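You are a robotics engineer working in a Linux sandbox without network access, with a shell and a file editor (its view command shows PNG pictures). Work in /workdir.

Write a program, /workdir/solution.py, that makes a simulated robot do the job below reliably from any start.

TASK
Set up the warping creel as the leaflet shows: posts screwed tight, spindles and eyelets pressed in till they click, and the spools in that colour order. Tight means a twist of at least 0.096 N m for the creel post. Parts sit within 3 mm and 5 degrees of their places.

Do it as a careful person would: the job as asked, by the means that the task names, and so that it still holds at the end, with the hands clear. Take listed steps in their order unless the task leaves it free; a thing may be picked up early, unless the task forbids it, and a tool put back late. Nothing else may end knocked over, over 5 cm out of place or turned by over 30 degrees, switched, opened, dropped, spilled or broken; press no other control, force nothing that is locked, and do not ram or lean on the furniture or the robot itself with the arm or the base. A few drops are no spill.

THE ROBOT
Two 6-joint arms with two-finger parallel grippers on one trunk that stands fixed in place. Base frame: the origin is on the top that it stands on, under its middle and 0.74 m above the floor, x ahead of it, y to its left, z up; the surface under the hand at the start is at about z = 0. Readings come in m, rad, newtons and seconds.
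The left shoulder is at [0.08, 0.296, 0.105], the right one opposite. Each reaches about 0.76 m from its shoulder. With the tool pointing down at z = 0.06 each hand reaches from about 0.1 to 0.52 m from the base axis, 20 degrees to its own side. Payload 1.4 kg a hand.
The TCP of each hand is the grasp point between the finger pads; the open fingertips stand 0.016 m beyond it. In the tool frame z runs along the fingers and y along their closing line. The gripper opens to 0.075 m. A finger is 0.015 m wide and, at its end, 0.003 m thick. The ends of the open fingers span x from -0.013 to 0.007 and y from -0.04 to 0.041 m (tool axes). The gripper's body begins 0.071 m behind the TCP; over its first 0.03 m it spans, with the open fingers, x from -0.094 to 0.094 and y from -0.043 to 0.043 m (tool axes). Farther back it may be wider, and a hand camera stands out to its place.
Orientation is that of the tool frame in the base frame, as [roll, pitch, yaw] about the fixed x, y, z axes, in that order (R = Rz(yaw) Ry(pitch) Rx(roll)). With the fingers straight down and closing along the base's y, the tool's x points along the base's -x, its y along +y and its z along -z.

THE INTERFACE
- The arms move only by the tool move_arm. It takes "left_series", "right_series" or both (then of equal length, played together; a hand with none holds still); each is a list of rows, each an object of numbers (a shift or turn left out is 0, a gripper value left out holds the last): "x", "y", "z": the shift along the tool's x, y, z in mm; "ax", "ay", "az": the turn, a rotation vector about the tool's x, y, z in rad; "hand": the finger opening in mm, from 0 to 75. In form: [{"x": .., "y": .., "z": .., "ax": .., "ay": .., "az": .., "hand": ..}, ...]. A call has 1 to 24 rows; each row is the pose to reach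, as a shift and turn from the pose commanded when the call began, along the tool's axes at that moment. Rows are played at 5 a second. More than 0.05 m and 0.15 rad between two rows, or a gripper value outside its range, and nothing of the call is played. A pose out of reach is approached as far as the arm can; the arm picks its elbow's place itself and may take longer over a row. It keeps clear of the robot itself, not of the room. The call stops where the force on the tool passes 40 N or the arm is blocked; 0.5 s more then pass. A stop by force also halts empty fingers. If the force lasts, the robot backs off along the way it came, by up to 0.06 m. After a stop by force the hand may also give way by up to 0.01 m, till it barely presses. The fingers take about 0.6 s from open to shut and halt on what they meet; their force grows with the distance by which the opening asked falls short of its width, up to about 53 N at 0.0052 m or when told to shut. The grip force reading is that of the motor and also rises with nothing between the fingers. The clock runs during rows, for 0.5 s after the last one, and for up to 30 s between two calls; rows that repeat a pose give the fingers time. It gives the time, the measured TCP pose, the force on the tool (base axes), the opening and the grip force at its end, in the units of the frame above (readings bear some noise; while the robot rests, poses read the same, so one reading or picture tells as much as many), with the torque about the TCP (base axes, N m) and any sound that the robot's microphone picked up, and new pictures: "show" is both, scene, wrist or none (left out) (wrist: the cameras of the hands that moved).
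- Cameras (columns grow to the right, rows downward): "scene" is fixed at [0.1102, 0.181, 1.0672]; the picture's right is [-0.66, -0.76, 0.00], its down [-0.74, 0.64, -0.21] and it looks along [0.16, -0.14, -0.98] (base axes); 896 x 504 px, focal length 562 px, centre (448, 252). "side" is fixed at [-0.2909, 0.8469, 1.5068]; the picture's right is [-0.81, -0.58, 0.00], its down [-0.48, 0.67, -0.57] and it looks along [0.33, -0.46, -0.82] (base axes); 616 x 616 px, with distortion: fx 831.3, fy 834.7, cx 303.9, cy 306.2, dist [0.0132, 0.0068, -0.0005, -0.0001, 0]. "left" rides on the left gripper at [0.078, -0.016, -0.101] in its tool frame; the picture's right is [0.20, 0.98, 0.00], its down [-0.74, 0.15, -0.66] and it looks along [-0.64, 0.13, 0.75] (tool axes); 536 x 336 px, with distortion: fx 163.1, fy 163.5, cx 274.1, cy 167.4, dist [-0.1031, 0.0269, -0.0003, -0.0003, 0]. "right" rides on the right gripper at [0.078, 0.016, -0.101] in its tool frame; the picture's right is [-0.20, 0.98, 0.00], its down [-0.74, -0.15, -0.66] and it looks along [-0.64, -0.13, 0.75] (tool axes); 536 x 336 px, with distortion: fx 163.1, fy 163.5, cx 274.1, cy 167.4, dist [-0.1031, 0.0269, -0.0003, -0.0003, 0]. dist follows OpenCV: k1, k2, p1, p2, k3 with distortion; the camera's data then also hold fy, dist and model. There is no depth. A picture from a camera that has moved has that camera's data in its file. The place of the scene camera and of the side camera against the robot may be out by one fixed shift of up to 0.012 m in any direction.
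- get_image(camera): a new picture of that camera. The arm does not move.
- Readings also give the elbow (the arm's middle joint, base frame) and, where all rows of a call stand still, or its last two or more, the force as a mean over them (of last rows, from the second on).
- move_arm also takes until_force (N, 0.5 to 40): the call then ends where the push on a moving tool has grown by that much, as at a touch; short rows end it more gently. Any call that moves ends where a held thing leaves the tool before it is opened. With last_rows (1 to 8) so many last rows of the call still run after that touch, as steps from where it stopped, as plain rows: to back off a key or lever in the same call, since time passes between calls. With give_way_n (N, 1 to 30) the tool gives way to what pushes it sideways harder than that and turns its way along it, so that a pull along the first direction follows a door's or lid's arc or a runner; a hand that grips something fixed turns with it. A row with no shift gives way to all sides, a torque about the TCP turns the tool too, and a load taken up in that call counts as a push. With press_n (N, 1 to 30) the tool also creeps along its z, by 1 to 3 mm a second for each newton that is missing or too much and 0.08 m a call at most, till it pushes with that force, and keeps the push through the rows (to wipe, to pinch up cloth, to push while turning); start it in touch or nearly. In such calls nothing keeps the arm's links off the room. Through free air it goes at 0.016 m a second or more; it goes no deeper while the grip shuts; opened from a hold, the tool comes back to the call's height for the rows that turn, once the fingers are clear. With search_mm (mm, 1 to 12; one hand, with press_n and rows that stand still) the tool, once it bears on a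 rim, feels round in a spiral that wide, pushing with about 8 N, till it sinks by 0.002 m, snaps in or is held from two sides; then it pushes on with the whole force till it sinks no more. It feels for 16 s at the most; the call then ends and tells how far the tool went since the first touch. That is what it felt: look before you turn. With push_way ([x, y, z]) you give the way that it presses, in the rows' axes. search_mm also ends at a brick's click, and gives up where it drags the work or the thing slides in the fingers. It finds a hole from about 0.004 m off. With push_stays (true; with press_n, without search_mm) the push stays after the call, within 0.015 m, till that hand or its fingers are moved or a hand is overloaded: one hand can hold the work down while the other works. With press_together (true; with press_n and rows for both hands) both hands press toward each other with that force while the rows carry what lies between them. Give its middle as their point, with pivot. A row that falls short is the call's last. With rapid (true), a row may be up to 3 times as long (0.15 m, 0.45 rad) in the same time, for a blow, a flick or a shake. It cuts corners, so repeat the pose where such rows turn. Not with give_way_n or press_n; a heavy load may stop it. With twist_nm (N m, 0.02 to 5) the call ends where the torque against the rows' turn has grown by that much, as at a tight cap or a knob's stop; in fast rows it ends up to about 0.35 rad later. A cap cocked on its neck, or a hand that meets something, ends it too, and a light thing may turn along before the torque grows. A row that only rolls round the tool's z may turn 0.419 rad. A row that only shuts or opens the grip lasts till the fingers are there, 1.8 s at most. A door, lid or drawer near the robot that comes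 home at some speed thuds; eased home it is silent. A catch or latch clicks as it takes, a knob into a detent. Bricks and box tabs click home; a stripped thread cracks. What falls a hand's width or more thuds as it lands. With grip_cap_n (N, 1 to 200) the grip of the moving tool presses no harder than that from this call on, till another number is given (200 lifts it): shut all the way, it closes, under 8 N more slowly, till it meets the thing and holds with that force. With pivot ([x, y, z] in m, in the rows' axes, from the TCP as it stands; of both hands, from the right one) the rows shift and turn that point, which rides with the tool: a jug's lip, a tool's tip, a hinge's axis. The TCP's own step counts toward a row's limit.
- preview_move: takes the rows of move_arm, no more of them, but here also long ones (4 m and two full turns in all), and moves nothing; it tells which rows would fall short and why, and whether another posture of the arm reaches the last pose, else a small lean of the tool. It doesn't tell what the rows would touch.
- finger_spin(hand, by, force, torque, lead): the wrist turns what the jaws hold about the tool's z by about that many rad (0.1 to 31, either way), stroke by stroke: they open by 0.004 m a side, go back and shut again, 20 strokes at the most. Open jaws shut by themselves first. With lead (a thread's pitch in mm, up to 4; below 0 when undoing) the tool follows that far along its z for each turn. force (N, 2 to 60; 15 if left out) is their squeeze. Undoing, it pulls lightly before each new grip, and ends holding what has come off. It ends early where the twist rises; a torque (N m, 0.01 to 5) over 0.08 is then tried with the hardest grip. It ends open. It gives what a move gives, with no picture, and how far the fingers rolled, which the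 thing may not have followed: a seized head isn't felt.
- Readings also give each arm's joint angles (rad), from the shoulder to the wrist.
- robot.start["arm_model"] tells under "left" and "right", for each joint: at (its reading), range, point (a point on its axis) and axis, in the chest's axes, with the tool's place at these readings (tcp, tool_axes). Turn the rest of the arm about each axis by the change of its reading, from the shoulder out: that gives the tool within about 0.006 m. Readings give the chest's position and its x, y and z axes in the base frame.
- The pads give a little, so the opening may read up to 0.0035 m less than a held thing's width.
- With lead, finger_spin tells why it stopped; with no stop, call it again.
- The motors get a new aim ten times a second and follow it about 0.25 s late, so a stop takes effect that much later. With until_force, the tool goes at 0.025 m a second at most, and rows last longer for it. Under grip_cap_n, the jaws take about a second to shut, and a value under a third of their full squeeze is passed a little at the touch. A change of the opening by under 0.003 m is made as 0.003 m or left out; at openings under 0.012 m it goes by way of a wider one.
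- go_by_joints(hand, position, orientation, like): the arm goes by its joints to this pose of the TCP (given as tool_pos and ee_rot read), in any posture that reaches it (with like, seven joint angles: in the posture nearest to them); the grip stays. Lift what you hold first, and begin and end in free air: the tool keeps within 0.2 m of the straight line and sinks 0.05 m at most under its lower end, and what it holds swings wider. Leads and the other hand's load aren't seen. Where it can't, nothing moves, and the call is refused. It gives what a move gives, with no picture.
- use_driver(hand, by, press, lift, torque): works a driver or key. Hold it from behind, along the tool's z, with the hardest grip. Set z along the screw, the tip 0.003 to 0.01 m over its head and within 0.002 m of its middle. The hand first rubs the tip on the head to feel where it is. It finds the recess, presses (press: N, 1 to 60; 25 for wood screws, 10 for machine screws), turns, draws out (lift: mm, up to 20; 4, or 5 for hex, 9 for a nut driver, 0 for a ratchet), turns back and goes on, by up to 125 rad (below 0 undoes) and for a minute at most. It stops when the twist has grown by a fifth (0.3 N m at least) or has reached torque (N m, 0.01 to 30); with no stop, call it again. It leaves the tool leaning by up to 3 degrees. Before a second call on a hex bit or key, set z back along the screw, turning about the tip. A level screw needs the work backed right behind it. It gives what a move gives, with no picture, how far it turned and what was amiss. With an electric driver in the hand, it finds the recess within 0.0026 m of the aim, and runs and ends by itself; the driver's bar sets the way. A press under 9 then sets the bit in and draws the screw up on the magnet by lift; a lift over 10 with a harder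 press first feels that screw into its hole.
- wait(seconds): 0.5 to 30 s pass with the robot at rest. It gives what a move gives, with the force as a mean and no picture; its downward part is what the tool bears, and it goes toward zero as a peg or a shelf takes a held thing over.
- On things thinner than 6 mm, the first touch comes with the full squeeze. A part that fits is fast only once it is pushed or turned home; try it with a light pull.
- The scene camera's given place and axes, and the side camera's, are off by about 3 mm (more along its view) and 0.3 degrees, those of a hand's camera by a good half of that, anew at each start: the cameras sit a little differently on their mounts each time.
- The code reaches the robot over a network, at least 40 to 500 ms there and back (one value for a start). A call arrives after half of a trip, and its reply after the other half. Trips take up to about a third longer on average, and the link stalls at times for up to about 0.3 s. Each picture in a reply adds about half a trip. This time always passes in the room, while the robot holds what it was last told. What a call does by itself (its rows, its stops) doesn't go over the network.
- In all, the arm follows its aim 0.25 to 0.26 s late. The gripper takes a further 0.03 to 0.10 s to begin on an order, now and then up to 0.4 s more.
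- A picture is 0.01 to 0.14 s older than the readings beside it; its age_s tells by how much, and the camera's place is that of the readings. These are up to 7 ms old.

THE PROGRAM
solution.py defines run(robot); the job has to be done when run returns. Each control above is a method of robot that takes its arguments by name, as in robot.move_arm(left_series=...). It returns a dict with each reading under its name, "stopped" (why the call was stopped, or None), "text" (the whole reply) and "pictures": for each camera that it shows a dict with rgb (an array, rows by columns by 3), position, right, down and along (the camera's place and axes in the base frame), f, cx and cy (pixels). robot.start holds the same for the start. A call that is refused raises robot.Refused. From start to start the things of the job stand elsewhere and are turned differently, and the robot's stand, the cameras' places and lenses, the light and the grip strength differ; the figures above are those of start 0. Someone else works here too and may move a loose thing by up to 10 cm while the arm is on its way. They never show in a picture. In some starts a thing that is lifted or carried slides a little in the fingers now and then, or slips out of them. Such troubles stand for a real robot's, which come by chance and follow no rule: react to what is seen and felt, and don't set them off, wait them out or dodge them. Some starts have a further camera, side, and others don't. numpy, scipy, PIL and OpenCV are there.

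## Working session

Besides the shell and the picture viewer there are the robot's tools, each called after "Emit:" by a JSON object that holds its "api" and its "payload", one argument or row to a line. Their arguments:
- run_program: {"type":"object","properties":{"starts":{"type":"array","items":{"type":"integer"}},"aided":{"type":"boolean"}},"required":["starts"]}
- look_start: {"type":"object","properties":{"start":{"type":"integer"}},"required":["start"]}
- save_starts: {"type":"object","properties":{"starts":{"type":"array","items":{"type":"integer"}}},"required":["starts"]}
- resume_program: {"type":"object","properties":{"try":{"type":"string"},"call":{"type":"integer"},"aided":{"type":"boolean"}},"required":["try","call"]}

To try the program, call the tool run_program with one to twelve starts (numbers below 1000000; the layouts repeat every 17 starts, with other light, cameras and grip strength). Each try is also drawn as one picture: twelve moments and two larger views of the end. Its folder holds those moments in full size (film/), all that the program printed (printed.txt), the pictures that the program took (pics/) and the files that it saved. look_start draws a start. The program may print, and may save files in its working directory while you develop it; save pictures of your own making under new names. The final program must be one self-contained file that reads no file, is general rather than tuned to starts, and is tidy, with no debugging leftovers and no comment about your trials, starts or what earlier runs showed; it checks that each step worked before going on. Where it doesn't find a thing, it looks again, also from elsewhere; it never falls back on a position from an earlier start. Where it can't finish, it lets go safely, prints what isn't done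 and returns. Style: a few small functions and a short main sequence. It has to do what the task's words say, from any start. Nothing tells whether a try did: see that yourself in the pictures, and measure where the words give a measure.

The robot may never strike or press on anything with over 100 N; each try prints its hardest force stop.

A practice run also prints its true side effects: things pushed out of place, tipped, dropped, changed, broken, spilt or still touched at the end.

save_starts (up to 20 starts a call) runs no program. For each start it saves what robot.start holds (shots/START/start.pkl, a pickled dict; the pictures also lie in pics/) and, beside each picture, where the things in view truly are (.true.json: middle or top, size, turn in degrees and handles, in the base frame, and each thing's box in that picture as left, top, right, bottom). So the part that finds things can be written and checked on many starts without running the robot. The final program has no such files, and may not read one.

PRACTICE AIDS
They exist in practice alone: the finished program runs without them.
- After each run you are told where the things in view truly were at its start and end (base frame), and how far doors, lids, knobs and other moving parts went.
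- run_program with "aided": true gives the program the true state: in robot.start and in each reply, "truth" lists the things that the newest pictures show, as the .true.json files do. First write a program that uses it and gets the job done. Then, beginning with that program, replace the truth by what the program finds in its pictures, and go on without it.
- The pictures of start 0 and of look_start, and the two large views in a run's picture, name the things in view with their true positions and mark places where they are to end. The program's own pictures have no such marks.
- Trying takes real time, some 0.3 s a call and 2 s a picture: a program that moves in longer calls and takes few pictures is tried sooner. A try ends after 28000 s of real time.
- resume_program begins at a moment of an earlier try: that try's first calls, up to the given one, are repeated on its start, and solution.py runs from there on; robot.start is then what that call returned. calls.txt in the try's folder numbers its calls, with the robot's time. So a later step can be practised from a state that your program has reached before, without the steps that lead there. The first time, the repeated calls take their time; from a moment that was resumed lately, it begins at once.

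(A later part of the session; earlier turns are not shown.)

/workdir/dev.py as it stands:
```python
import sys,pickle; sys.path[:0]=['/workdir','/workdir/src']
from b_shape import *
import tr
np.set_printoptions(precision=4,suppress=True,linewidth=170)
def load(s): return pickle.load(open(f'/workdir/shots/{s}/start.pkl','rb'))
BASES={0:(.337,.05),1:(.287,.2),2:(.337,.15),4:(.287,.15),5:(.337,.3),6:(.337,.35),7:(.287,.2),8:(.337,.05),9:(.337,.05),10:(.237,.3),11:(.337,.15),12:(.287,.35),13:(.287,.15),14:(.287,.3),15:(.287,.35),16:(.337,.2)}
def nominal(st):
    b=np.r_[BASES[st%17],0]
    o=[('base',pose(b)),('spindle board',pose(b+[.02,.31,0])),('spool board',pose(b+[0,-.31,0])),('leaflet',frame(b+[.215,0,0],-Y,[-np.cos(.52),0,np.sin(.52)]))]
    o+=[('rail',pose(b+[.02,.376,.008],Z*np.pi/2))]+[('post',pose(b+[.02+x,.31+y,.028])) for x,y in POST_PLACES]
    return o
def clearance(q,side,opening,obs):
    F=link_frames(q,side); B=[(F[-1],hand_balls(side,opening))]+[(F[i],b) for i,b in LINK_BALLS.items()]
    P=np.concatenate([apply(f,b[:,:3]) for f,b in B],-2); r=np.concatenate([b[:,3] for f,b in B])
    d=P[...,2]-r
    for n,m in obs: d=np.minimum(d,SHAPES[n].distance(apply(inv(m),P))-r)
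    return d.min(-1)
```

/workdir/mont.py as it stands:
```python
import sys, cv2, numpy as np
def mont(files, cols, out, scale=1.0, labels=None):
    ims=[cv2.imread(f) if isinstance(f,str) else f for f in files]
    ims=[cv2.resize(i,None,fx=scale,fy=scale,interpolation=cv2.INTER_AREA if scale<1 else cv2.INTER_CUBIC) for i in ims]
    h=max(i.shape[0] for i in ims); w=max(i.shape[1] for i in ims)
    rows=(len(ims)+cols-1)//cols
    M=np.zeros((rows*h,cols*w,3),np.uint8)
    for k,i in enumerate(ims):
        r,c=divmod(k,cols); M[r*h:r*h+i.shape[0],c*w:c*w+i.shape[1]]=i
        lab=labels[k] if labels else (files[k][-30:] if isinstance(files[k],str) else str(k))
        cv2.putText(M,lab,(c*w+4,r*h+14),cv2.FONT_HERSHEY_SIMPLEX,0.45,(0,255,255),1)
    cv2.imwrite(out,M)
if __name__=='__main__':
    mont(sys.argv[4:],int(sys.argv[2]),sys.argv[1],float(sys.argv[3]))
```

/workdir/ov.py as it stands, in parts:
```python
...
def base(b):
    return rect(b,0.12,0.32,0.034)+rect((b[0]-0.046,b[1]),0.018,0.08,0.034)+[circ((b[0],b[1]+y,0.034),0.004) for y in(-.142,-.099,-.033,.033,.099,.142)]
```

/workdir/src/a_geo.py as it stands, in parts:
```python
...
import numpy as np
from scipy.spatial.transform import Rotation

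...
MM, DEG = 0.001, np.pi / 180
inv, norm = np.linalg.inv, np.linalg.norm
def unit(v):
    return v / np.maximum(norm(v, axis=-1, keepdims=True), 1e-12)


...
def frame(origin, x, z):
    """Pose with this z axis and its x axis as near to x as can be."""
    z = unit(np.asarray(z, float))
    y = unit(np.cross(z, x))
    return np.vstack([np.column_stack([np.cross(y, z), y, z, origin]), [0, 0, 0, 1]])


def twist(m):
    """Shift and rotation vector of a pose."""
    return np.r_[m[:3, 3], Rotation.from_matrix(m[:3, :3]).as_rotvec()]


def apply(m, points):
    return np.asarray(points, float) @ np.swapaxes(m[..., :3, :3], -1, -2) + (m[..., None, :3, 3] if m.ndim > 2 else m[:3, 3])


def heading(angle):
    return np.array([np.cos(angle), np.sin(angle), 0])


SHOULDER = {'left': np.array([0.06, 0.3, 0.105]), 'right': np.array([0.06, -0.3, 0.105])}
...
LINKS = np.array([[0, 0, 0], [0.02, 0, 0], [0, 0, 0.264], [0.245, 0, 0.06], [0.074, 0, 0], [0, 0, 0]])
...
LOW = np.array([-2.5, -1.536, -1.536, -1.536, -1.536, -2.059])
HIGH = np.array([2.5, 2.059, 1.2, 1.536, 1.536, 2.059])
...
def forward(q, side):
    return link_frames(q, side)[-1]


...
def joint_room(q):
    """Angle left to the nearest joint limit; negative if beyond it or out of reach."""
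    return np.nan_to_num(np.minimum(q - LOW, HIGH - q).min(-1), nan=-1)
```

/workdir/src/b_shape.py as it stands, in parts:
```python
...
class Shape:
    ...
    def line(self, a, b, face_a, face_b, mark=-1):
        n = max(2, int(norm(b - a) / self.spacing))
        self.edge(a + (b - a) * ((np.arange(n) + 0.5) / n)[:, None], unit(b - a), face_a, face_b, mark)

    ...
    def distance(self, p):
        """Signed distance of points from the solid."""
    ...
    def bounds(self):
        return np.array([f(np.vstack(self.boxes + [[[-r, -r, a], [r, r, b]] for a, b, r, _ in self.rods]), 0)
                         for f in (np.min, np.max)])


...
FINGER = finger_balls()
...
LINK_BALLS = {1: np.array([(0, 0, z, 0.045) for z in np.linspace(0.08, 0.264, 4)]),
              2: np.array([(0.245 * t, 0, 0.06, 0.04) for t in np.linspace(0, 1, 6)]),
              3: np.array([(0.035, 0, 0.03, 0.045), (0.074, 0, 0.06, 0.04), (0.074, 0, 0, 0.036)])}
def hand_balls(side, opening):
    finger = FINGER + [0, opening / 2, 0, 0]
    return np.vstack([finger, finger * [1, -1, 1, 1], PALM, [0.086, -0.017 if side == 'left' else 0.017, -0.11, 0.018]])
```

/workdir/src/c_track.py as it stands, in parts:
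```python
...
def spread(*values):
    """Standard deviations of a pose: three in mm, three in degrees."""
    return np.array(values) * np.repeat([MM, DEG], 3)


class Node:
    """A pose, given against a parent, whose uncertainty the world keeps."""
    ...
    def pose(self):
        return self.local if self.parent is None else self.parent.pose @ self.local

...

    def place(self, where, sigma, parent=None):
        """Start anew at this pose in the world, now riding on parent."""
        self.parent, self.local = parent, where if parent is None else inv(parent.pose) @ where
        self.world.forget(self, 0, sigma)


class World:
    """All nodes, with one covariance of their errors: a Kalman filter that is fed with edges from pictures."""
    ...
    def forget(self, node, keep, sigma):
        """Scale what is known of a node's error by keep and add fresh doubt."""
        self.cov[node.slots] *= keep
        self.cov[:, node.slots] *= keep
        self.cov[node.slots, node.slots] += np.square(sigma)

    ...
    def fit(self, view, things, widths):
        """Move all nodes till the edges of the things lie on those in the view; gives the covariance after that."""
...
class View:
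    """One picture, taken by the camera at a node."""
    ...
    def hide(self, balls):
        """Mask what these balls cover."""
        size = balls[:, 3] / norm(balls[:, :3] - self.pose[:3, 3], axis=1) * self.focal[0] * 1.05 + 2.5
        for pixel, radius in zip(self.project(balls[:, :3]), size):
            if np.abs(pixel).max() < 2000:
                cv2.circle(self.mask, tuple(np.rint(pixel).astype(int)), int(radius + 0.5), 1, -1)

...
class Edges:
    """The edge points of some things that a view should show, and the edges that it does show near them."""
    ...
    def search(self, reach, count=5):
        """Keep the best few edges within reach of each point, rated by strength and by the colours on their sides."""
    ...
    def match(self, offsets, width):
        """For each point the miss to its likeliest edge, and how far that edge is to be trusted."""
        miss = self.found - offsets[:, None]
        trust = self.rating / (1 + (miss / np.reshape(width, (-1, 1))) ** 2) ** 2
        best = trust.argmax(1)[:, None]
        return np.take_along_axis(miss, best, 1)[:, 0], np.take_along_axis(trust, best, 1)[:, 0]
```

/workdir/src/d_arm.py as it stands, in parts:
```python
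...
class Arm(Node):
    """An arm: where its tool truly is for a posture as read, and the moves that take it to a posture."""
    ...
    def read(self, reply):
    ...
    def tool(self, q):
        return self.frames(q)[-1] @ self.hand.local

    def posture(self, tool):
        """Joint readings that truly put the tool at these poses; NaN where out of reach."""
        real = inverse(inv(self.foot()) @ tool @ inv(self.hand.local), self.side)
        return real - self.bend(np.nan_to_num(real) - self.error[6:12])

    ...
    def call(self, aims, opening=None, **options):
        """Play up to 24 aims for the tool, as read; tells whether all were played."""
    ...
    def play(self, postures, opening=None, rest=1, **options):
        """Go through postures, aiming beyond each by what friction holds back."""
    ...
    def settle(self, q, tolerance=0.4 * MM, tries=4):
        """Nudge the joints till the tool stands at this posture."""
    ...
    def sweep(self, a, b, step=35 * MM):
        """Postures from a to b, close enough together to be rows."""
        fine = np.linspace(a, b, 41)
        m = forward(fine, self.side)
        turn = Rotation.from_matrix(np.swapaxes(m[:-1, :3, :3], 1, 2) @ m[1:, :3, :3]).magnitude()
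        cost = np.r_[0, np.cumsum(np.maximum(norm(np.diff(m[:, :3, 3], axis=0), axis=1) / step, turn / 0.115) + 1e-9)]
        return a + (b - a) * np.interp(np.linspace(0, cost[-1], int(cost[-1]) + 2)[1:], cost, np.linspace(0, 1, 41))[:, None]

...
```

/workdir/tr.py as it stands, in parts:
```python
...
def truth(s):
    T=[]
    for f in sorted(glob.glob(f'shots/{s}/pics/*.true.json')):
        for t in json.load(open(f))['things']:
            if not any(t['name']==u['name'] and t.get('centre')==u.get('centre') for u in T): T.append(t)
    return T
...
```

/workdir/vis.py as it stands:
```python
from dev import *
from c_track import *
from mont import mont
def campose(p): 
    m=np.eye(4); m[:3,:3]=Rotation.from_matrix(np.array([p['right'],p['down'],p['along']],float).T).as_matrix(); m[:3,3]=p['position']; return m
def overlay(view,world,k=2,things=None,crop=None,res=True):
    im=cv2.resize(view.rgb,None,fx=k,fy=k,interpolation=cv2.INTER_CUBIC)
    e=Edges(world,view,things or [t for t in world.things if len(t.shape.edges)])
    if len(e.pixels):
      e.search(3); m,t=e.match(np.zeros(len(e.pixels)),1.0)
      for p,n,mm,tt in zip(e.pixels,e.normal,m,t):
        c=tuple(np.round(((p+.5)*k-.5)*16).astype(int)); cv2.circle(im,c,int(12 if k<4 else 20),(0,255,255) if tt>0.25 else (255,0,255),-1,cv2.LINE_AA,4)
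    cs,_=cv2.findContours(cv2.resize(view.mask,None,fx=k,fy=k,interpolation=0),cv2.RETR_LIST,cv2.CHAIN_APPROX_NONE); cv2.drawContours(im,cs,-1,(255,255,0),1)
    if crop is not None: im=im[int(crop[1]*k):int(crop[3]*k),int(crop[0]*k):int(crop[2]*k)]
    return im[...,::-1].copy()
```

Emit:
{"api": "run_program", "payload": {
  "starts": [6],
  "aided": true
}}

```text
start 6: the program ran to its end; ended at 122 s after 82 calls; force stops 1, the hardest at 41 N; side effects: none; picture: runs/005_start6/film.png
truly, at the start (base frame, m): warp spool middle [0.401, 0.001, 0.044], turned -87.0 degrees; warp spool middle [0.464, 0.229, 0.036], turned 173.0 degrees; warp spool middle [0.313, 0.113, 0.044], turned -124.0 degrees; warp spool middle [0.324, 0.015, 0.044], turned -70.0 degrees; guide rail middle [0.357, 0.726, 0.018], turned 0.0 degrees; creel spindle middle [0.209, 0.531, 0.011], turned -105.0 degrees; creel spindle middle [0.466, 0.611, 0.019], turned 132.0 degrees; creel spindle middle [0.436, 0.54, 0.017], turned -59.0 degrees; creel spindle middle [0.179, 0.662, 0.016], turned 150.0 degrees; creel post middle [0.402, 0.59, 0.104], turned -90.0 degrees; creel post middle [0.402, 0.66, 0.104], turned -90.0 degrees; guide eyelet middle [0.208, 0.147, 0.022], turned 148.0 degrees; guide eyelet middle [0.326, -0.043, 0.018], turned -42.0 degrees; guide eyelet middle [0.221, -0.031, 0.025], turned -57.0 degrees; guide eyelet middle [0.254, 0.035, 0.018], turned 154.0 degrees; creel base middle [0.337, 0.35, 0.017], turned -90.0 degrees
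truly, at the end (base frame, m): warp spool middle [0.401, 0.001, 0.044], turned -87.0 degrees; warp spool middle [0.464, 0.229, 0.036], turned 173.0 degrees; warp spool middle [0.313, 0.113, 0.044], turned -124.0 degrees; warp spool middle [0.324, 0.015, 0.044], turned -70.0 degrees; guide rail middle [0.357, 0.726, 0.018], turned 0.0 degrees; creel spindle middle [0.209, 0.531, 0.011], turned -105.0 degrees; creel spindle middle [0.466, 0.611, 0.019], turned 132.0 degrees; creel spindle middle [0.436, 0.54, 0.017], turned -59.0 degrees; creel spindle middle [0.179, 0.662, 0.016], turned 150.0 degrees; creel post middle [0.402, 0.59, 0.104], turned -90.0 degrees; creel post middle [0.402, 0.66, 0.104], turned -90.0 degrees; guide eyelet middle [0.208, 0.147, 0.022], turned 148.0 degrees; guide eyelet middle [0.326, -0.043, 0.018], turned -42.0 degrees; guide eyelet middle [0.221, -0.031, 0.025], turned -57.0 degrees; guide eyelet middle [0.254, 0.035, 0.018], turned 154.0 degrees; creel base middle [0.337, 0.35, 0.017], turned -90.0 degrees
-200.7   18. ] lag [0. 0. 0. 0. 0. 0.] F [-0.5 -0.4 -0.6] T [-0.02, 0.02, 0.01] stopped in row 8 (right hand): the force on the tool changed by as much as was asked; the commanded pose now lies on the row's line, as far along as the tool got ['stops so far: 1, the hardest at 41 N', "stopped in row 8 (right hand): the force on the tool changed by as much as was asked; the commanded pose now lies on the row's line, as far along as the tool got"]
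push 2 t 102.5 p [ 276.1 -200.9   18.1] lag [ 0.08  0.13  0.41 -0.54 -0.    0.08] F [0.84 0.66 0.11] T [-0.03, 0.03, -0.02] None ['stops so far: 1, the hardest at 41 N']
push 4 t 103.8 p [ 277.5 -200.7   17.9] lag [ 0.14  0.36  0.65 -0.64  0.02  0.14] F [1.4  0.81 1.45] T [-0.05, 0.04, -0.03] None ['stops so far: 1, the hardest at 41 N']
push 8 t 105.1 p [ 279.  -200.4   16.6] lag [ 0.14  0.83  0.89 -0.83  0.01  0.15] F [-0.58  0.51  2.53] T [-0.03, 0.03, 0.01] None ['stops so far: 1, the hardest at 41 N']
push 12 t 106.4 p [ 278.9 -200.    16.3] lag [ 0.12  1.3   1.39 -1.76  0.12  0.12] F [-1.79 -1.01  6.6 ] T [-0.06, 0.01, 0.03] None ['stops so far: 1, the hardest at 41 N']
push 20 t 107.8 p [ 279.  -199.8   15.9] lag [ 0.1   2.14  2.57 -3.91  0.15  0.1 ] F [-0.26 -1.13 13.82] T [-0.09, 0.1, -0.02] None ['stops so far: 1, the hardest at 41 N']
push 30 t 109.1 p [ 278.8 -199.7   15.1] lag [ 0.4   3.49  3.66 -6.29  0.6   0.52] F [-2.2  -2.66 23.19] T [-0.34, 0.14, -0.06] None ['stops so far: 1, the hardest at 41 N']
back t 110.4 p [ 271.5 -201.6   17.5] lag [ 0.47 -0.14 -0.11 -0.77  0.65  0.6 ] F [-1.77 -1.34 -2.96] T [0.05, 0.03, 0.08] None ['stops so far: 1, the hardest at 41 N']
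press 10 t 114.2 p [ 279.9 -199.3   16.2] lag [ 0.42 -0.31 -0.34  1.71  0.67  0.54] F [ 0.86 -1.03 10.63] T [-0.25, 0.12, 0.01] None ['stops so far: 1, the hardest at 41 N']
press 25 t 117.9 p [ 279.2 -199.4   13.1] lag [ 0.62 -0.76 -0.77  2.35  0.96  0.8 ] F [-1.18 -3.8  25.17] T [-0.36, 0.06, -0.12] None ['stops so far: 1, the hardest at 41 N']
after t 119.3 p [ 279.1 -199.4   13.1] lag [ 0.61 -0.72 -0.8   2.35  0.96  0.73] F [-2.02 -4.08 27.26] T [-0.38, 0.11, -0.07] None ['stops so far: 1, the hardest at 41 N']
up t 120.9 p [ 274.9 -200.2   41.6] lag [ 0.44 -2.43 -6.65  8.87  0.81  0.69] F [ 0.  -1.1 -1.7] T [0.1, -0.02, 0.04] None ['stops so far: 1, the hardest at 41 N']
gbj t 121.8 p [ 275.1 -199.9   41.5] lag [-0.02 -0.06  0.02  0.06  0.06 -0.02] F [-0.1 -0.7 -0.3] T [-0.01, 0.01, 0.04] None ['stops so far: 1, the hardest at 41 N']
```

```bash
cd /workdir; cut -c1-330 runs/005_start6/printed.txt | sed "s/\['stops so far[^]]*\]//" | head -48
```

```text
go t 1.9 p [ 279.5 -199.7  100.1] lag [ 0.08 -0.57  0.67 -0.59  0.39  0.62] F [3.4 1.7 1.3] T [-0.02, 0.02, 0.01] None []
settle [-1.39 -0.02  0.29] [ 1.21 -0.52  0.39] [ 0.51 -0.02 -0.21] [ 0.21  0.48 -0.01] [ 0.01 -0.22 -0.01]
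settle [-0.01 -0.49 -0.28] [-1.41  0.01 -0.48] [-1.11  0.31 -0.38] [-0.61  0.41  0.02] [ 0.39 -0.49  0.22]
settle [-0.2  -0.65  0.4 ] [-0.3   0.45 -1.1 ] [-0.3   0.05 -1.  ] [ 0.1   0.05 -0.2 ]
settle [-0.22 -0.05 -0.72] [-1.42 -0.35 -0.32] [-0.62 -0.05 -0.22] [ 0.08 -0.05 -0.22]
settle [-0.62 -0.54 -0.76] [0.68 0.46 0.64] [0.38 0.66 0.54] [-0.52  0.46 -0.06] [-0.02 -0.14 -0.56]
settle [-1.57 -0.46 -0.78] [1.33 1.14 0.02] [ 1.53  0.74 -0.88] [-1.77 -0.76  0.32] [-1.17 -0.46 -1.08]
settle [0.33 0.36 0.43] [ 0.13  0.06 -0.77] [ 0.03  0.16 -0.37] [0.13 0.26 0.73] [0.43 0.46 0.63]
settle [-0.8   0.8  -0.25] [-0.5  -1.5  -0.25] [-0.7   0.5  -0.15] [1.4  0.2  0.45] [-0.4   0.6  -0.15]
gbj t 46.8 p [ 283.8 -201.5  100.9] lag [ 0.03 -0.01  0.01 -0.   -0.01 -0.03] F [ 0.8 -0.2  0.4] T [0.03, 0.01, 0.0] None []
hover 10 t 48.2 p [ 279.7 -201.    50.9] lag [ 0.38  0.55  0.67 -0.71  0.44  0.8 ] F [ 1.3 -0.4  1.7] T [-0.01, 0.07, 0.04] None []
touch t 50.8 p [ 279.5 -200.5   17.4] lag [0. 0. 0. 0. 0. 0.] F [-0.8 -2.6 -1. ] T [0.08, 0.0, 0.1] stopped in row 9 (right hand): the force on the tool changed by as much as was asked; the commanded pose now lies on the row's line, as far along as the tool got ["stopped in row 9 (right hand): the force on the tool changed by as
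push 2 t 52.1 p [ 279.5 -200.4   17.4] lag [-0.02  0.2   0.31 -0.51 -0.   -0.02] F [2.15 0.16 2.3 ] T [0.0, 0.1, 0.05] None []
push 4 t 53.4 p [ 279.5 -200.4   17.3] lag [-0.02  0.4   0.59 -0.99 -0.   -0.02] F [ 2.38 -0.02  4.34] T [0.01, 0.13, 0.06] None []
push 8 t 54.8 p [ 279.6 -200.4   17.1] lag [-0.01  0.8   1.16 -1.96 -0.   -0.01] F [2.49 0.46 8.5 ] T [-0.04, 0.18, 0.0] None []
push 12 t 56.1 p [ 279.6 -200.4   16.9] lag [-0.01  1.23  1.7  -2.94 -0.   -0.01] F [ 2.31  0.15 11.51] T [-0.03, 0.16, -0.01] None []
push 20 t 57.4 p [ 279.6 -200.6   16.4] lag [ 0.08  2.3   2.58 -4.74  0.05 -0.08] F [ 0.37 -0.4  17.96] T [-0.05, 0.17, -0.01] None []
push 30 t 58.8 p [ 279.3 -200.4   15.7] lag [ 0.    3.75  3.57 -7.    0.04 -0.09] F [-0.64 -1.38 27.18] T [-0.11, 0.22, 0.01] None []
back t 60.1 p [ 277.  -201.6   17.5] lag [ 0.08  0.41 -0.38 -0.25  0.06 -0.16] F [-2.66 -1.47 -0.81] T [0.03, -0.05, 0.05] None []
press 10 t 63.8 p [ 277.  -201.4   16.6] lag [-0.03  0.26 -0.46 -0.08 -0.06 -0.28] F [-1.98 -1.23 11.49] T [-0.01, 0.07, 0.0] None []
press 25 t 67.5 p [ 276.9 -201.4   15.6] lag [-0.04  0.17 -0.62  0.17 -0.06 -0.28] F [-1.5  -1.08 25.27] T [-0.09, 0.22, -0.02] None []
after t 68.9 p [ 276.9 -201.4   15.6] lag [-0.05  0.17 -0.62  0.18 -0.04 -0.18] F [-1.48 -0.86 26.77] T [-0.06, 0.19, -0.02] None []
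up t 70.4 p [ 276.2 -201.8   42.7] lag [ 0.03 -2.45 -5.92  7.08  0.02 -0.23] F [ 0.2 -1.2 -2.6] T [0.04, -0.04, 0.03] None []
gbj t 71.4 p [ 276.3 -202.    42.4] lag [ 0.08 -0.   -0.07  0.1   0.06  0.09] F [ 0.  -0.3  0.8] T [-0.02, 0.03, -0.01] None []
hover 45 t 73.5 p [ 279.6 -200.7   49.8] lag [ 0.5  -0.04  0.27 -0.27  0.79  0.88] F [2.2 1.  1.2] T [-0.03, 0.09, 0.05] None []
touch t 75.0 p [ 277.4 -202.2   42.3] lag [0. 0. 0. 0. 0. 0.] F [ 0.7 -0.6 -1.1] T [0.02, -0.03, 0.0] stopped in row 3 (right hand): the force on the tool changed by as much as was asked; the commanded pose now lies on the row's line, as far along as the tool got ["stopped in row 3 (right hand): the force on the tool changed by 
push 2 t 76.3 p [ 277.2 -201.8   42.2] lag [-0.15  0.17  0.4  -0.62 -0.09 -0.13] F [1.82 0.53 0.51] T [-0.04, 0.04, 0.06] None []
push 4 t 77.7 p [ 278.  -200.9   42.8] lag [-0.39  0.27  0.84 -0.97 -0.37 -0.22] F [ 1.19 -0.3   2.99] T [-0.06, 0.08, 0.06] None []
push 8 t 79.1 p [ 278.5 -201.2   39.5] lag [-0.18  0.55  0.78 -0.89 -0.23 -0.07] F [-0.63  0.15  2.82] T [0.01, 0.04, 0.02] None []
push 12 t 80.4 p [ 278.6 -201.    36. ] lag [-0.22  0.58  0.89 -1.05 -0.25 -0.1 ] F [-0.4  -0.23  2.44] T [-0.06, 0.04, 0.04] None []
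push 20 t 81.8 p [ 279.  -200.6   27.5] lag [-0.24  0.41  0.86 -0.86 -0.27 -0.12] F [-0.16  0.35  2.93] T [-0.05, 0.06, -0.03] None []
push 30 t 83.2 p [ 279.3 -200.3   18.2] lag [-0.33  0.57  0.93 -1.01 -0.37 -0.15] F [-0.36 -0.14  3.89] T [0.0, 0.06, 0.02] None []
back t 84.5 p [ 276.7 -202.8   40.1] lag [-0.12 -0.06 -0.48  0.44 -0.18  0.04] F [ 0.34 -0.12 -3.31] T [0.06, -0.06, 0.0] None []
press 10 t 88.2 p [ 278.6 -201.6   15.8] lag [-0.51 -3.86 -5.21  9.43 -0.85 -0.05] F [-4.5  -0.59  8.88] T [-0.07, 0.18, 0.0] None []
press 25 t 90.6 p [ 278.5 -202.5   16.6] lag [0. 0. 0. 0. 0. 0.] F [-18.85  -3.97  27.5 ] T [-0.12, 0.07, -0.05] stopped in row 9 (right hand): the force on the tool passed its limit at 41 N (the readings are from after the stop); the commanded pose is now the measured one ['stops so far: 1, the hardest at 41 N', 'stopped in row
after t 92.0 p [ 278.6 -202.4   16.6] lag [ 0.03  0.05 -0.06  0.12  0.06  0.03] F [-4.05 -1.37  4.03] T [-0.04, -0.01, -0.01] None 
up t 93.5 p [ 277.5 -203.9   68.9] lag [ 0.31 -0.67 -1.13  1.07  0.32  0.21] F [-2.4 -1.6 -4.2] T [-0.02, -0.03, -0.04] None 
gbj t 94.4 p [ 277.7 -203.7   69.3] lag [0.05 0.07 0.02 0.04 0.11 0.09] F [ 0.2  0.9 -0.6] T [0.02, 0.0, 0.0] None 
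hover 0 t 98.6 p [ 279.8 -200.1   49.3] lag [-0.29  0.25 -0.53  0.35 -0.48  0.22] F [-2.5  0.2 -1.4] T [0.0, 0.01, 0.07] None 
touch t 101.1 p [ 275.6 -200.7   18. ] lag [0. 0. 0. 0. 0. 0.] F [-0.5 -0.4 -0.6] T [-0.02, 0.02, 0.01] stopped in row 8 (right hand): the force on the tool changed by as much as was asked; the commanded pose now lies on the row's line, as far along as the tool got ['stops so far: 1, the hardest at 41 N', "stopped in row 8 (righ
push 2 t 102.5 p [ 276.1 -200.9   18.1] lag [ 0.08  0.13  0.41 -0.54 -0.    0.08] F [0.84 0.66 0.11] T [-0.03, 0.03, -0.02] None 
push 4 t 103.8 p [ 277.5 -200.7   17.9] lag [ 0.14  0.36  0.65 -0.64  0.02  0.14] F [1.4  0.81 1.45] T [-0.05, 0.04, -0.03] None 
push 8 t 105.1 p [ 279.  -200.4   16.6] lag [ 0.14  0.83  0.89 -0.83  0.01  0.15] F [-0.58  0.51  2.53] T [-0.03, 0.03, 0.01] None 
push 12 t 106.4 p [ 278.9 -200.    16.3] lag [ 0.12  1.3   1.39 -1.76  0.12  0.12] F [-1.79 -1.01  6.6 ] T [-0.06, 0.01, 0.03] None 
push 20 t 107.8 p [ 279.  -199.8   15.9] lag [ 0.1   2.14  2.57 -3.91  0.15  0.1 ] F [-0.26 -1.13 13.82] T [-0.09, 0.1, -0.02] None 
push 30 t 109.1 p [ 278.8 -199.7   15.1] lag [ 0.4   3.49  3.66 -6.29  0.6   0.52] F [-2.2  -2.66 23.19] T [-0.34, 0.14, -0.06] None 
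back t 110.4 p [ 271.5 -201.6   17.5] lag [ 0.47 -0.14 -0.11 -0.77  0.65  0.6 ] F [-1.77 -1.34 -2.96] T [0.05, 0.03, 0.08] None 
press 10 t 114.2 p [ 279.9 -199.3   16.2] lag [ 0.42 -0.31 -0.34  1.71  0.67  0.54] F [ 0.86 -1.03 10.63] T [-0.25, 0.12, 0.01] None 
```

```bash
cd /workdir
python3 - <<'E'
s=open('src/c_track.py').read()
s=s.replace('''    def place(self, where, sigma, parent=None):
        """Start anew at this pose in the world, now riding on parent."""
        self.parent, self.local = parent, where if parent is None else inv(parent.pose) @ where
        self.world.forget(self, 0, sigma)
''','''    def place(self, where, sigma, parent=None, axes=None):
        """Start anew at this pose in the world, now riding on parent; sigma holds about the frame axes."""
        self.parent, self.local = parent, where if parent is None else inv(parent.pose) @ where
        self.world.forget(self, 0, np.zeros(6))
        m = np.eye(4) if axes is None else inv(where) @ axes
        turn = m[:3, :3]
        root = np.block([[turn, np.cross(m[:3, 3], turn.T).T], [np.zeros((3, 3)), turn]]) * sigma
        self.world.cov[np.ix_(self.slots, self.slots)] = root @ root.T
''')
open('src/c_track.py','w').write(s)
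E
cat > src/e_plan.py <<'E'
from d_arm import *

# ---------------------------------------------------------------- keeping clear

DOWN = np.diag([-1.0, 1, -1, 1])
TRANSIT = 25 * MM


def ball_gap(a, a_radii, b, b_radii):
    square = (a * a).sum(-1)[..., None] + (b * b).sum(-1)[..., None, :] - 2 * a @ np.swapaxes(b, -1, -2)
    return (np.sqrt(np.maximum(square, 0)) - a_radii[:, None] - b_radii).min((-1, -2))


def solid_gap(things, centres, radii, limit=0.06):
    """For each set of balls the least gap to the things and the table, up to a limit."""
    gaps = np.minimum(centres[..., 2] - radii, limit)
    for thing in things:
        local, (lo, hi) = apply(inv(thing.pose), centres), thing.shape.bounds()
        near = np.maximum(lo - local, local - hi).max(-1) - radii < gaps
        gaps[near] = np.minimum(gaps[near], thing.shape.distance(local[near]) - np.broadcast_to(radii, near.shape)[near])
    return gaps.min(-1)


def clearance(arm, q, opening=None, ignore=(), load=None):
    """Least gap of the arm to anything, at postures q; load is a shape and its pose in the hand."""
    frames, world = arm.frames(q), arm.world
    things = [thing for thing in world.things if thing not in ignore and thing is not arm.held]
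    hand = hand_balls(arm.side, arm.opening if opening is None else opening)
    hand[2 * len(FINGER):, 3] += 4 * MM
    if load:
        balls = load[0].balls()
        hand = np.vstack([hand, np.c_[apply(load[1], balls[:, :3]), balls[:, 3]]])
    centres, radii = apply(frames[-1], hand[:, :3]), hand[:, 3]
    links = np.concatenate([apply(frames[i], balls[:, :3]) for i, balls in LINK_BALLS.items()], -2)
    link_radii = np.concatenate([balls[:, 3] for balls in LINK_BALLS.values()])
    outer = (hand[:, 2] > -0.125) & ((np.arange(len(hand)) % 3 == 0) | (radii > 0.015))
    gaps = [solid_gap(things, centres, radii),
            solid_gap([thing for thing in things if thing.kind != 'foot'], links, link_radii + 10 * MM),
            ball_gap(centres[:, outer], radii[outer], links[:, :10], link_radii[:10])]
    for other in world.nodes:
        if isinstance(other, Arm) and other is not arm:
            gaps.append(ball_gap(np.concatenate([centres[:, outer], links], 1), np.r_[radii[outer], link_radii] + 15 * MM,
                                 *(part[::2] for part in other.balls(other.q))))
    return np.min(gaps, 0)


def load_of(arm):
    return arm.held and (arm.held.shape, inv(arm.hand.pose) @ arm.held.pose)


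def usable(q):
    """Postures within the joints' ranges and not too near the shoulder's axis or a stretched elbow."""
    with np.errstate(invalid='ignore'):
        wrist = (LINKS[1, 0] + LINKS[2, 2] * np.sin(q[..., 1]) + norm(LINKS[3]) * np.sin(q[..., 1] + q[..., 2] + 1.3306)
                 + LINKS[4, 0] * np.cos(q[..., 1:4].sum(-1)))
        return (joint_room(q) > 0.03) & (wrist > 0.05) & (q[..., 2] > -1.1)


def route(arm, goal, opening=None):
    """Corners of a way through free air to a posture, or None."""
    load, start, rng = load_of(arm), arm.q, np.random.default_rng(0)
    ends = np.array([start, goal])
    gaps, places = clearance(arm, ends, opening, load=load), forward(ends, arm.side)

    def free(a, b):
        q = np.linspace(a, b, 3 * len(arm.sweep(a, b)) + 2)
        m = forward(q, arm.side)[:, None]
        away = norm((m - places)[..., :3, 3], axis=-1) + 0.03 * norm((m - places)[..., :3, :3], axis=(-1, -2))
        need = np.minimum((gaps - 4 * MM + 0.2 * away).min(1), TRANSIT)
        return (usable(q) | (away.min(1) < 0.05)).all() and all(
            (clearance(arm, q[k::3], opening, load=load) >= need[k::3]).all() for k in (1, 2, 0))

    if free(start, goal):
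        return [goal]
    lifts = np.array([pose(Z * up - back * unit(m[:3, 3] * [1, 1, 0] - SHOULDER[arm.side] * [1, 1, 0])) @ m
                      for m in (arm.tool(start), arm.tool(goal)) for up in (0.04, 0.08, 0.14, 0.2) for back in (0, 0.05)])
    vias = np.vstack([np.clip(arm.posture(lifts), LOW + 0.05, HIGH - 0.05),
                      [q + [0, -up, -0.3 * up, 0, 0, 0] for q in (start, goal, (start + goal) / 2) for up in (0.15, 0.3, 0.5)],
                      start + rng.uniform(-0.2, 1.2, (60, 6)) * (goal - start) + rng.normal([0, -0.3, -0.2, 0, 0, 0], 0.25, (60, 6))])
    vias = vias[usable(vias)]
    vias = vias[clearance(arm, vias, opening, load=load) > TRANSIT]
    points = np.vstack([ends, vias])
    length = norm((points[:, None] - points) * [1, 1, 1, 0.5, 0.5, 0.25], axis=-1) + 0.1
    checked = np.eye(len(points), dtype=bool)
    for _ in range(120):
        way, before = [1], dijkstra(np.where(np.isfinite(length), length, 0), indices=0, return_predecessors=True)[1]
        while way[0] > 0:
            way.insert(0, before[way[0]])
        if way[0] < 0:
            break
        for a, b in zip(way, way[1:]):
            if not (checked[a, b] or free(points[a], points[b])):
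                length[a, b] = length[b, a] = np.inf
                break
            checked[a, b] = checked[b, a] = True
        else:
            return list(points[way[1:]])
    return None


def travel(arm, goal, opening=None):
    """Go through free air to a posture; tells whether the arm got there."""
    corners = route(arm, goal, max(arm.opening, opening or 0))
    if corners is None:
        return False
    rows = [q for a, b in zip([arm.q] + corners, corners) for q in (*arm.sweep(a, b), b)]
    return arm.play(rows, opening, rest=0)
E
sed -i 's/^from scipy.spatial.transform import Rotation/from scipy.sparse.csgraph import dijkstra\nfrom scipy.spatial.transform import Rotation/' src/a_geo.py
cat > aid.py <<'E'
"""dev only: world from truth"""
import sys,pickle,os,time; sys.path[:0]=['/workdir','/workdir/src']
from e_plan import *
import dev,tr
np.set_printoptions(precision=2,suppress=True,linewidth=170)
U=spread(*[1]*6)
def extra(r): return [l[:200] for l in r['text'].split('\n') if not l.startswith(('t:','left_','right_','chest','left joints','right joints','stops so far'))]
def toolR(yaw,tilt,roll=0): return pose((0,0,0),Z*yaw*DEG)@pose((0,0,0),-Y*tilt*DEG)@DOWN@pose((0,0,0),Z*roll*DEG)
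KIND={'creel post':('post',.076),'creel spindle':('spindle',.039),'guide eyelet':('eyelet',-.001),'warp spool':('white',.036),'guide rail':('rail',.01),'creel base':('base',.017)}
def true_pose(t,flip=1):
    k,h=KIND[t['name']]; c=np.array(t['centre']); yaw=t['yaw']*DEG; tilt=t['tilt']*DEG
    if k in('rail','base'): return k,pose(c-Z*h,Z*(yaw+np.pi/2))
    z=heading(yaw)*np.sin(tilt)*flip+Z*np.cos(tilt)
    return k,frame(c-z*h,heading(yaw+np.pi/2),z)
def all_truth(st):
    d=os.getcwd(); os.chdir('/workdir'); T=tr.truth(st%17); os.chdir(d); return T
def which(start):
    for s in dev.BASES:
        if np.allclose(dev.load(s)['pictures']['scene']['position'],start['pictures']['scene']['position'],atol=1e-4): return s
E
python3 - <<'E'
import sys; sys.path[:0]=['/workdir']
from aid import *
from vis import overlay,mont
ims=[]
for st,run,idx in((6,'004_start6',None),):
    L=pickle.load(open(f'runs/{run}/log.pkl','rb'))
    class R: start=dev.load(st)
    w=World(); a=Arm(w,R,'left'); b=Arm(w,R,'right')
    fx=[Node(w,m,spread(3,3,0,0,0,1) if k in('base','spindle board','spool board','rail') else spread(1,1,0,.2,.2,0),kind=k) for k,m in dev.nominal(st)]
    for i,e in enumerate(L):
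        a.read(e['r'])
        if 'left' not in e['r']['pictures']: continue
        v=View(e['r']['pictures']['left'],a.camera); v.hide(np.c_[a.balls(a.q)][:100]); t0=time.time()
        before=a.hand.pose; th=[t for t in fx if t.kind!='leaflet']
        w.cov=w.fit(v,th,(10,6,3,1.5,1,.7) if i<4 else (3,1.5,.7))
        E=Edges(w,v,th); E.search(3); m,t=E.match(np.zeros(len(E.pixels)),1.)
        if i<12 or i%4==0: print(i,twist(inv(before)@a.hand.pose)/U,'trust %.2f'%t.mean(),'t %.2f'%(time.time()-t0))
    print(a.error[:6]/U,a.error[6:].reshape(3,6)/DEG)
    for t in fx: print(t.kind,twist(t.pose)/U)
    t0=time.time(); q=a.posture(pose([.3,.62,.06])@toolR(60,10)); print(route(a,q),time.time()-t0)
E
```

```text
2 [-1.08 -3.44 -2.28  1.09 -1.3  -1.57] trust 0.49 t 0.21
3 [ 1.46 -0.7  -2.31  0.61  0.5  -0.18] trust 0.59 t 0.27
4 [-0.25  0.25 -1.03 -0.14  0.04  0.15] trust 0.42 t 0.11
6 [ 0.62 -0.23  0.14  0.1  -0.12  0.02] trust 0.42 t 0.09
7 [ 0.64 -0.4   0.6  -0.04 -0.2   0.02] trust 0.53 t 0.11
8 [ 0.6   1.11 -2.1  -0.14  0.34  0.01] trust 0.46 t 0.11
9 [ 0.2   0.04 -0.08 -0.    0.04 -0.  ] trust 0.47 t 0.11
10 [ 0.   -0.    0.    0.    0.03  0.03] trust 0.45 t 0.12
11 [-0.44  0.16 -0.1  -0.02 -0.07  0.03] trust 0.45 t 0.11
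12 [ 0.47  0.24 -0.11 -0.08 -0.15  0.1 ] trust 0.54 t 0.11
16 [ 0.62 -0.38 -0.32  0.11  0.06  0.08] trust 0.41 t 0.14
20 [ 0.01 -0.11 -0.01  0.    0.01  0.02] trust 0.52 t 0.13
24 [-0.31  0.43  0.22 -0.27  0.08  0.02] trust 0.52 t 0.11
28 [ 0.02 -0.13  0.13  0.04  0.01  0.01] trust 0.63 t 0.12
32 [ 1.05  0.34 -0.51 -0.16 -0.06  0.13] trust 0.47 t 0.15
36 [ 0.09 -0.27 -0.06 -0.1   0.07 -0.01] trust 0.37 t 0.10
40 [ 0.38  0.59  0.86  0.01 -0.29  0.09] trust 0.40 t 0.11
44 [-0.31  0.49  0.34  0.14 -0.21  0.07] trust 0.55 t 0.16
48 [ 0.23 -0.25  0.09 -0.01 -0.01  0.01] trust 0.34 t 0.12
52 [-0.25  0.17 -0.48  0.14 -0.07  0.09] trust 0.54 t 0.13
56 [ 0.11 -0.01  0.19  0.04 -0.01 -0.05] trust 0.46 t 0.14
[11.79 -0.02 -2.11 -0.27 -0.23  0.08] [[ 0.37 -0.36  0.17  2.67  1.24 -1.25]
 [ 0.    0.04  0.03  0.74  1.05  0.82]
 [ 0.18  0.04  0.01  0.01  0.08  0.05]]
base [335.79 348.54  -0.     0.    -0.     0.  ]
spindle board [356.64 659.37   0.     0.     0.    -0.1 ]
spool board [336.22  40.86  -0.     0.     0.     2.76]
leaflet [552.   350.     0.    46.88 -46.88 -80.86]
rail [356.59 725.11   8.     0.     0.    89.88]
post [402.01 660.42  28.     0.16   0.04   0.  ]
post [402.6  589.98  28.     0.32  -0.32  -0.  ]
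[array([ 0.95,  0.29, -0.17,  1.22, -0.04, -0.07]), array([ 0.95,  0.49, -0.14,  0.99, -0.04, -0.07])] 0.17595338821411133
```

```bash
cd /workdir; cat >> src/e_plan.py <<'E'


def effort(arm, q):
    return norm((q - arm.q) * [1, 1, 1, 0.5, 0.5, 0.25], axis=-1)


def viewpoints(arm, target, distance, slant, seed=0):
    """Free postures from which the hand's camera looks down at a point, the handiest first."""
    rng, n = np.random.default_rng(seed), 1500
    lean = heading_many(rng.uniform(0, 2 * np.pi, n)) * (slant * np.sqrt(rng.uniform(0, 1, n)))[:, None]
    eye = pose(target, lean) @ pose((0, 0, 0), Z * rng.uniform(0, 2 * np.pi, (n, 1))) @ pose(Z * distance) @ DOWN
    q = arm.posture(eye @ pose((0, 0, 0), rng.normal([-0.1, 0, 0], [0.1, 0.15, 0], (n, 3))) @ inv(arm.camera.local))
    q = q[usable(q) & (joint_room(q) > 0.08)][:150]
    q = q[clearance(arm, q, load=load_of(arm)) > TRANSIT] if len(q) else q
    return q[np.argsort(effort(arm, q))]


# ---------------------------------------------------------------- choosing a grasp

PAD = -3 * MM
# For each kind: heights of the grasp on the thing, how far beyond the TCP it may lie, its width, and the spare opening.
GRASPS = {'post': ((0.1, 0.12, 0.135), (0.006,), 0.02, 0.024),
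          'spindle': ((0.02, 0.035, 0.05, 0.07), (0.008, 0.0115), 0.012, 0.016),
          'eyelet': ((0.0065,), (0.008, 0.0115), 0.019, 0.012),
          'spool': ((0.035, 0.05, 0.06), (0.006,), 0.046, 0.014),
          'rail': ((0.011,), (0.008,), 0.03, 0.014)}


def grasp_pose(height, lean, ahead):
    """The tool in the frame of a thing that it holds."""
    return pose(Z * height, Y * lean) @ DOWN @ pose((-PAD, 0, -ahead))
E
sed -i 's/heading_many/heading/' src/e_plan.py
python3 - <<'E'
s=open('/workdir/src/a_geo.py').read()
s=s.replace("return np.array([np.cos(angle), np.sin(angle), 0])","return np.stack([np.cos(angle), np.sin(angle), np.zeros_like(angle)], -1)")
open('/workdir/src/a_geo.py','w').write(s)
E
cat >> aid.py <<'E'
from vis import overlay,mont
class Lab:
    def __init__(s,robot,st):
        s.robot=robot; w=s.w=World(); s.arms={k:Arm(w,robot,k) for k in('left','right')}; s.n=0; s.LOG=[]
        b=np.r_[dev.BASES[st%17],0]; s.b=b; s.T={}; s.st=st
        def add(k,m,sig): n=Node(w,m,spread(*sig),kind=k); s.T.setdefault(k,[]).append(n); return n
        add('base',pose(b),(1,1,0,0,0,.2)); add('spindle board',pose(b+[.02,.31,0]),(2,2,0,0,0,.5)); add('spool board',pose(b+[0,-.31,0]),(9,9,0,0,0,3))
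        add('leaflet',frame(b+[.215,0,0],-Y,[-np.cos(.52),0,np.sin(.52)]),[0]*6); add('mast',pose(),[0]*6)
        for y in(.3,-.3): add('foot',pose([.06,y,0]),[0]*6)
        for t in all_truth(st):
            if t['name'] in KIND and t['name']!='creel base':
                k,m=true_pose(t); add(k,m,(.6,.6,.6,.3,.3,.3))
        s.base=s.T['base'][0]
    def say(s,a,tag):
        r=a.reply; print(tag,'t',r['t'],'tcp',a.hand.pose[:3,3]*1000,'F',a.force,'T',r[a.side+'_wrist_torque'],'open %.1f grip %.1f'%(a.opening*1000,r[a.side+'_grasp_force']),extra(r),flush=True)
    def truth(s,name,near):
        T=[t for t in s.last.get('truth',[]) if t['name']==name]
        if T: t=min(T,key=lambda t:norm(np.array(t['centre'])-near)); return t['centre'],t['yaw'],t['tilt']
    def look(s,a,kinds=('base','spindle board','rail','post'),widths=(3,1.5,.7),more=(),tag=''):
        r=s.last=s.robot.get_image(camera=a.side); p=r['pictures'][a.side]
        v=View(p,a.camera); v.hide(np.c_[a.balls(a.q)][:100])
        th=[t for t in s.w.things if t.kind in kinds or t in more]; before=a.hand.pose
        s.w.cov=s.w.fit(v,th,widths)
        E=Edges(s.w,v,th); E.search(3); m,t=E.match(np.zeros(len(E.pixels)),1.)
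        s.n+=1; print('  look',s.n,tag,twist(inv(before)@a.hand.pose)/U,'trust %.2f'%t.mean())
        cv2.imwrite('o%02d.png'%s.n,overlay(v,s.w,2))
        s.LOG.append(dict(n=s.n,p=p,cam=v.pose,hand=a.hand.pose,opening=a.opening,side=a.side,things=[(t.kind,t.pose,t is a.held) for t in s.w.things],truth=r.get('truth')))
        pickle.dump(s.LOG,open('log.pkl','wb'))
        return v
    def rise(s,a):
        q=a.q.copy(); m=a.hand.pose
        for up,tilt in((.04,0),(.08,12),(.12,25)):
            q=a.posture(pose(m[:3,3]+Z*up)@pose((0,0,0),-np.cross(Z,heading(a.q[0]))*tilt*DEG)@pose(-m[:3,3])@m)
            if joint_room(q)>0: a.play(a.sweep(a.q,q),rest=0)
    def calibrate(s,a,n=4):
        s.rise(a)
        for i,dy in enumerate((.05,-.05,.15,0)[:n]):
            Q=viewpoints(a,s.b+[0,dy if a.side=='left' else -dy-.1,.03],.26,.6,i)
            Q=Q[(Q[:,5]>0)==(i%2==0)] if len(Q[(Q[:,5]>0)==(i%2==0)]) else Q
            assert travel(a,Q[0]); s.look(a,widths=(10,6,3,1.5,.7) if i<2 else (5,3,1.5,.7))
        print(a.error[:6]/U,a.error[6:].reshape(3,6)/DEG)
    def options(s,a,at,grasps,opening,ignore,load=None,lift=(0,.03),turns=np.arange(0,360,10)*DEG):
        out=[]
        for G in grasps:
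            M=at@pose((0,0,0),Z*turns[:,None])@G
            Q=np.array([a.posture(pose(Z*u)@M) for u in lift]); ok=usable(Q).all(0); c=np.full(len(M),-1.)
            if ok.any(): c[ok]=np.min([clearance(a,q[ok],opening,ignore) for q in Q],0)
            out.append((c,joint_room(Q).min(0),M))
        return [np.array(x) for x in zip(*out)]
E
cat > solution.py <<'E'
import sys; sys.path[:0]=['/workdir']
from aid import *
def run(robot):
    L=Lab(robot,13); a=L.arms['left']; L.calibrate(a)
    post=min(L.T['post'],key=lambda t:t.pose[1,3]); goal=L.base.pose@pose([0,.142,.034])
    G=[grasp_pose(.12,b*DEG,.006) for b in(0,10,15,20)]
    c1,r1,M1=L.options(a,post.pose,G,.044,[post],lift=(0,.02)); c2,r2,M2=L.options(a,goal,G,.044,[post],lift=(0,.02))
    print((c1>.005).sum(1),(c2>.005).sum(1))
    g=[i for i in range(4) if (c1[i]>.005).any() and (c2[i]>.005).any()][0]
    i=np.argmax(np.minimum(c1[g],.01)*50+r1[g]); j=np.argmax(np.minimum(c2[g],.01)*50+r2[g]); print(g,i,j,c1[g,i],r1[g,i],c2[g,j],r2[g,j])
    rel=inv(post.pose)@M1[g,i]; relg=inv(goal)@M2[g,j]
    Q=[a.posture(post.pose@rel@pose(d)) for d in([.04,0,0],[-.04,0,-.01],[0,0,-.05])]; q=[q for q in Q if usable(q)][0]
    assert travel(a,q,.05); L.look(a)
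    a.play(a.line(post.pose@rel)); L.look(a); a.settle(a.posture(post.pose@rel)); L.say(a,'at')
    a.call([a.aim]*6,0,grip_cap_n=30); L.say(a,'shut'); L.look(a)
    post.place(post.pose,spread(1,.4,1,.5,1.5,.5),a.hand,a.hand.pose); a.held=post
    a.play(a.line(pose(Z*.02)@a.hand.pose,5*MM)); L.say(a,'lift'); L.look(a); print(twist(inv(rel)@inv(post.local))/U)
    tgt=lambda up:L.base.pose@pose([0,.142,.034+up])@relg@inv(rel)@inv(post.local)
    assert travel(a,a.posture(tgt(.02))); L.look(a)
    for k in range(2):
        q=a.posture(tgt(.014)); a.play(a.sweep(a.q,q)); a.settle(q); L.look(a); print('  rel',twist(inv(L.base.pose@pose([0,.142,.034]))@post.pose)/U,L.truth('creel post',goal[:3,3]))
    for up in(.008,.004,0):
        a.play(a.line(tgt(up),2*MM),rest=2); L.say(a,'down'); print('  rel',twist(inv(L.base.pose@pose([0,.142,.034]))@post.pose)/U)
    L.look(a); print(L.truth('creel post',goal[:3,3]))
    a.call([a.aim]*4,.04); a.held=None; post.place(post.pose,spread(1,1,1,2,2,0)); L.say(a,'open'); L.look(a); print(L.truth('creel post',goal[:3,3]))
    M=L.base.pose@pose([0,.142,.155])@pose((0,0,0),Z*np.arange(0,360,5)[:,None]*DEG)@DOWN; Q=a.posture(M); ok=usable(Q); print('ok',np.where(ok)[0]*5,joint_room(Q[ok]))
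    q=Q[ok][np.argmin(effort(a,Q[ok]))]; a.play(a.sweep(a.q,q)); a.settle(q); L.look(a)
    for k in range(4):
        r=robot.finger_spin(hand='left',by=12,force=15,torque=.15,lead=1); a.read(r); L.say(a,'spin'); L.look(a); print(L.truth('creel post',goal[:3,3]))
        if 'twist' in r['text']: break
E
```

```text
(no output)
```

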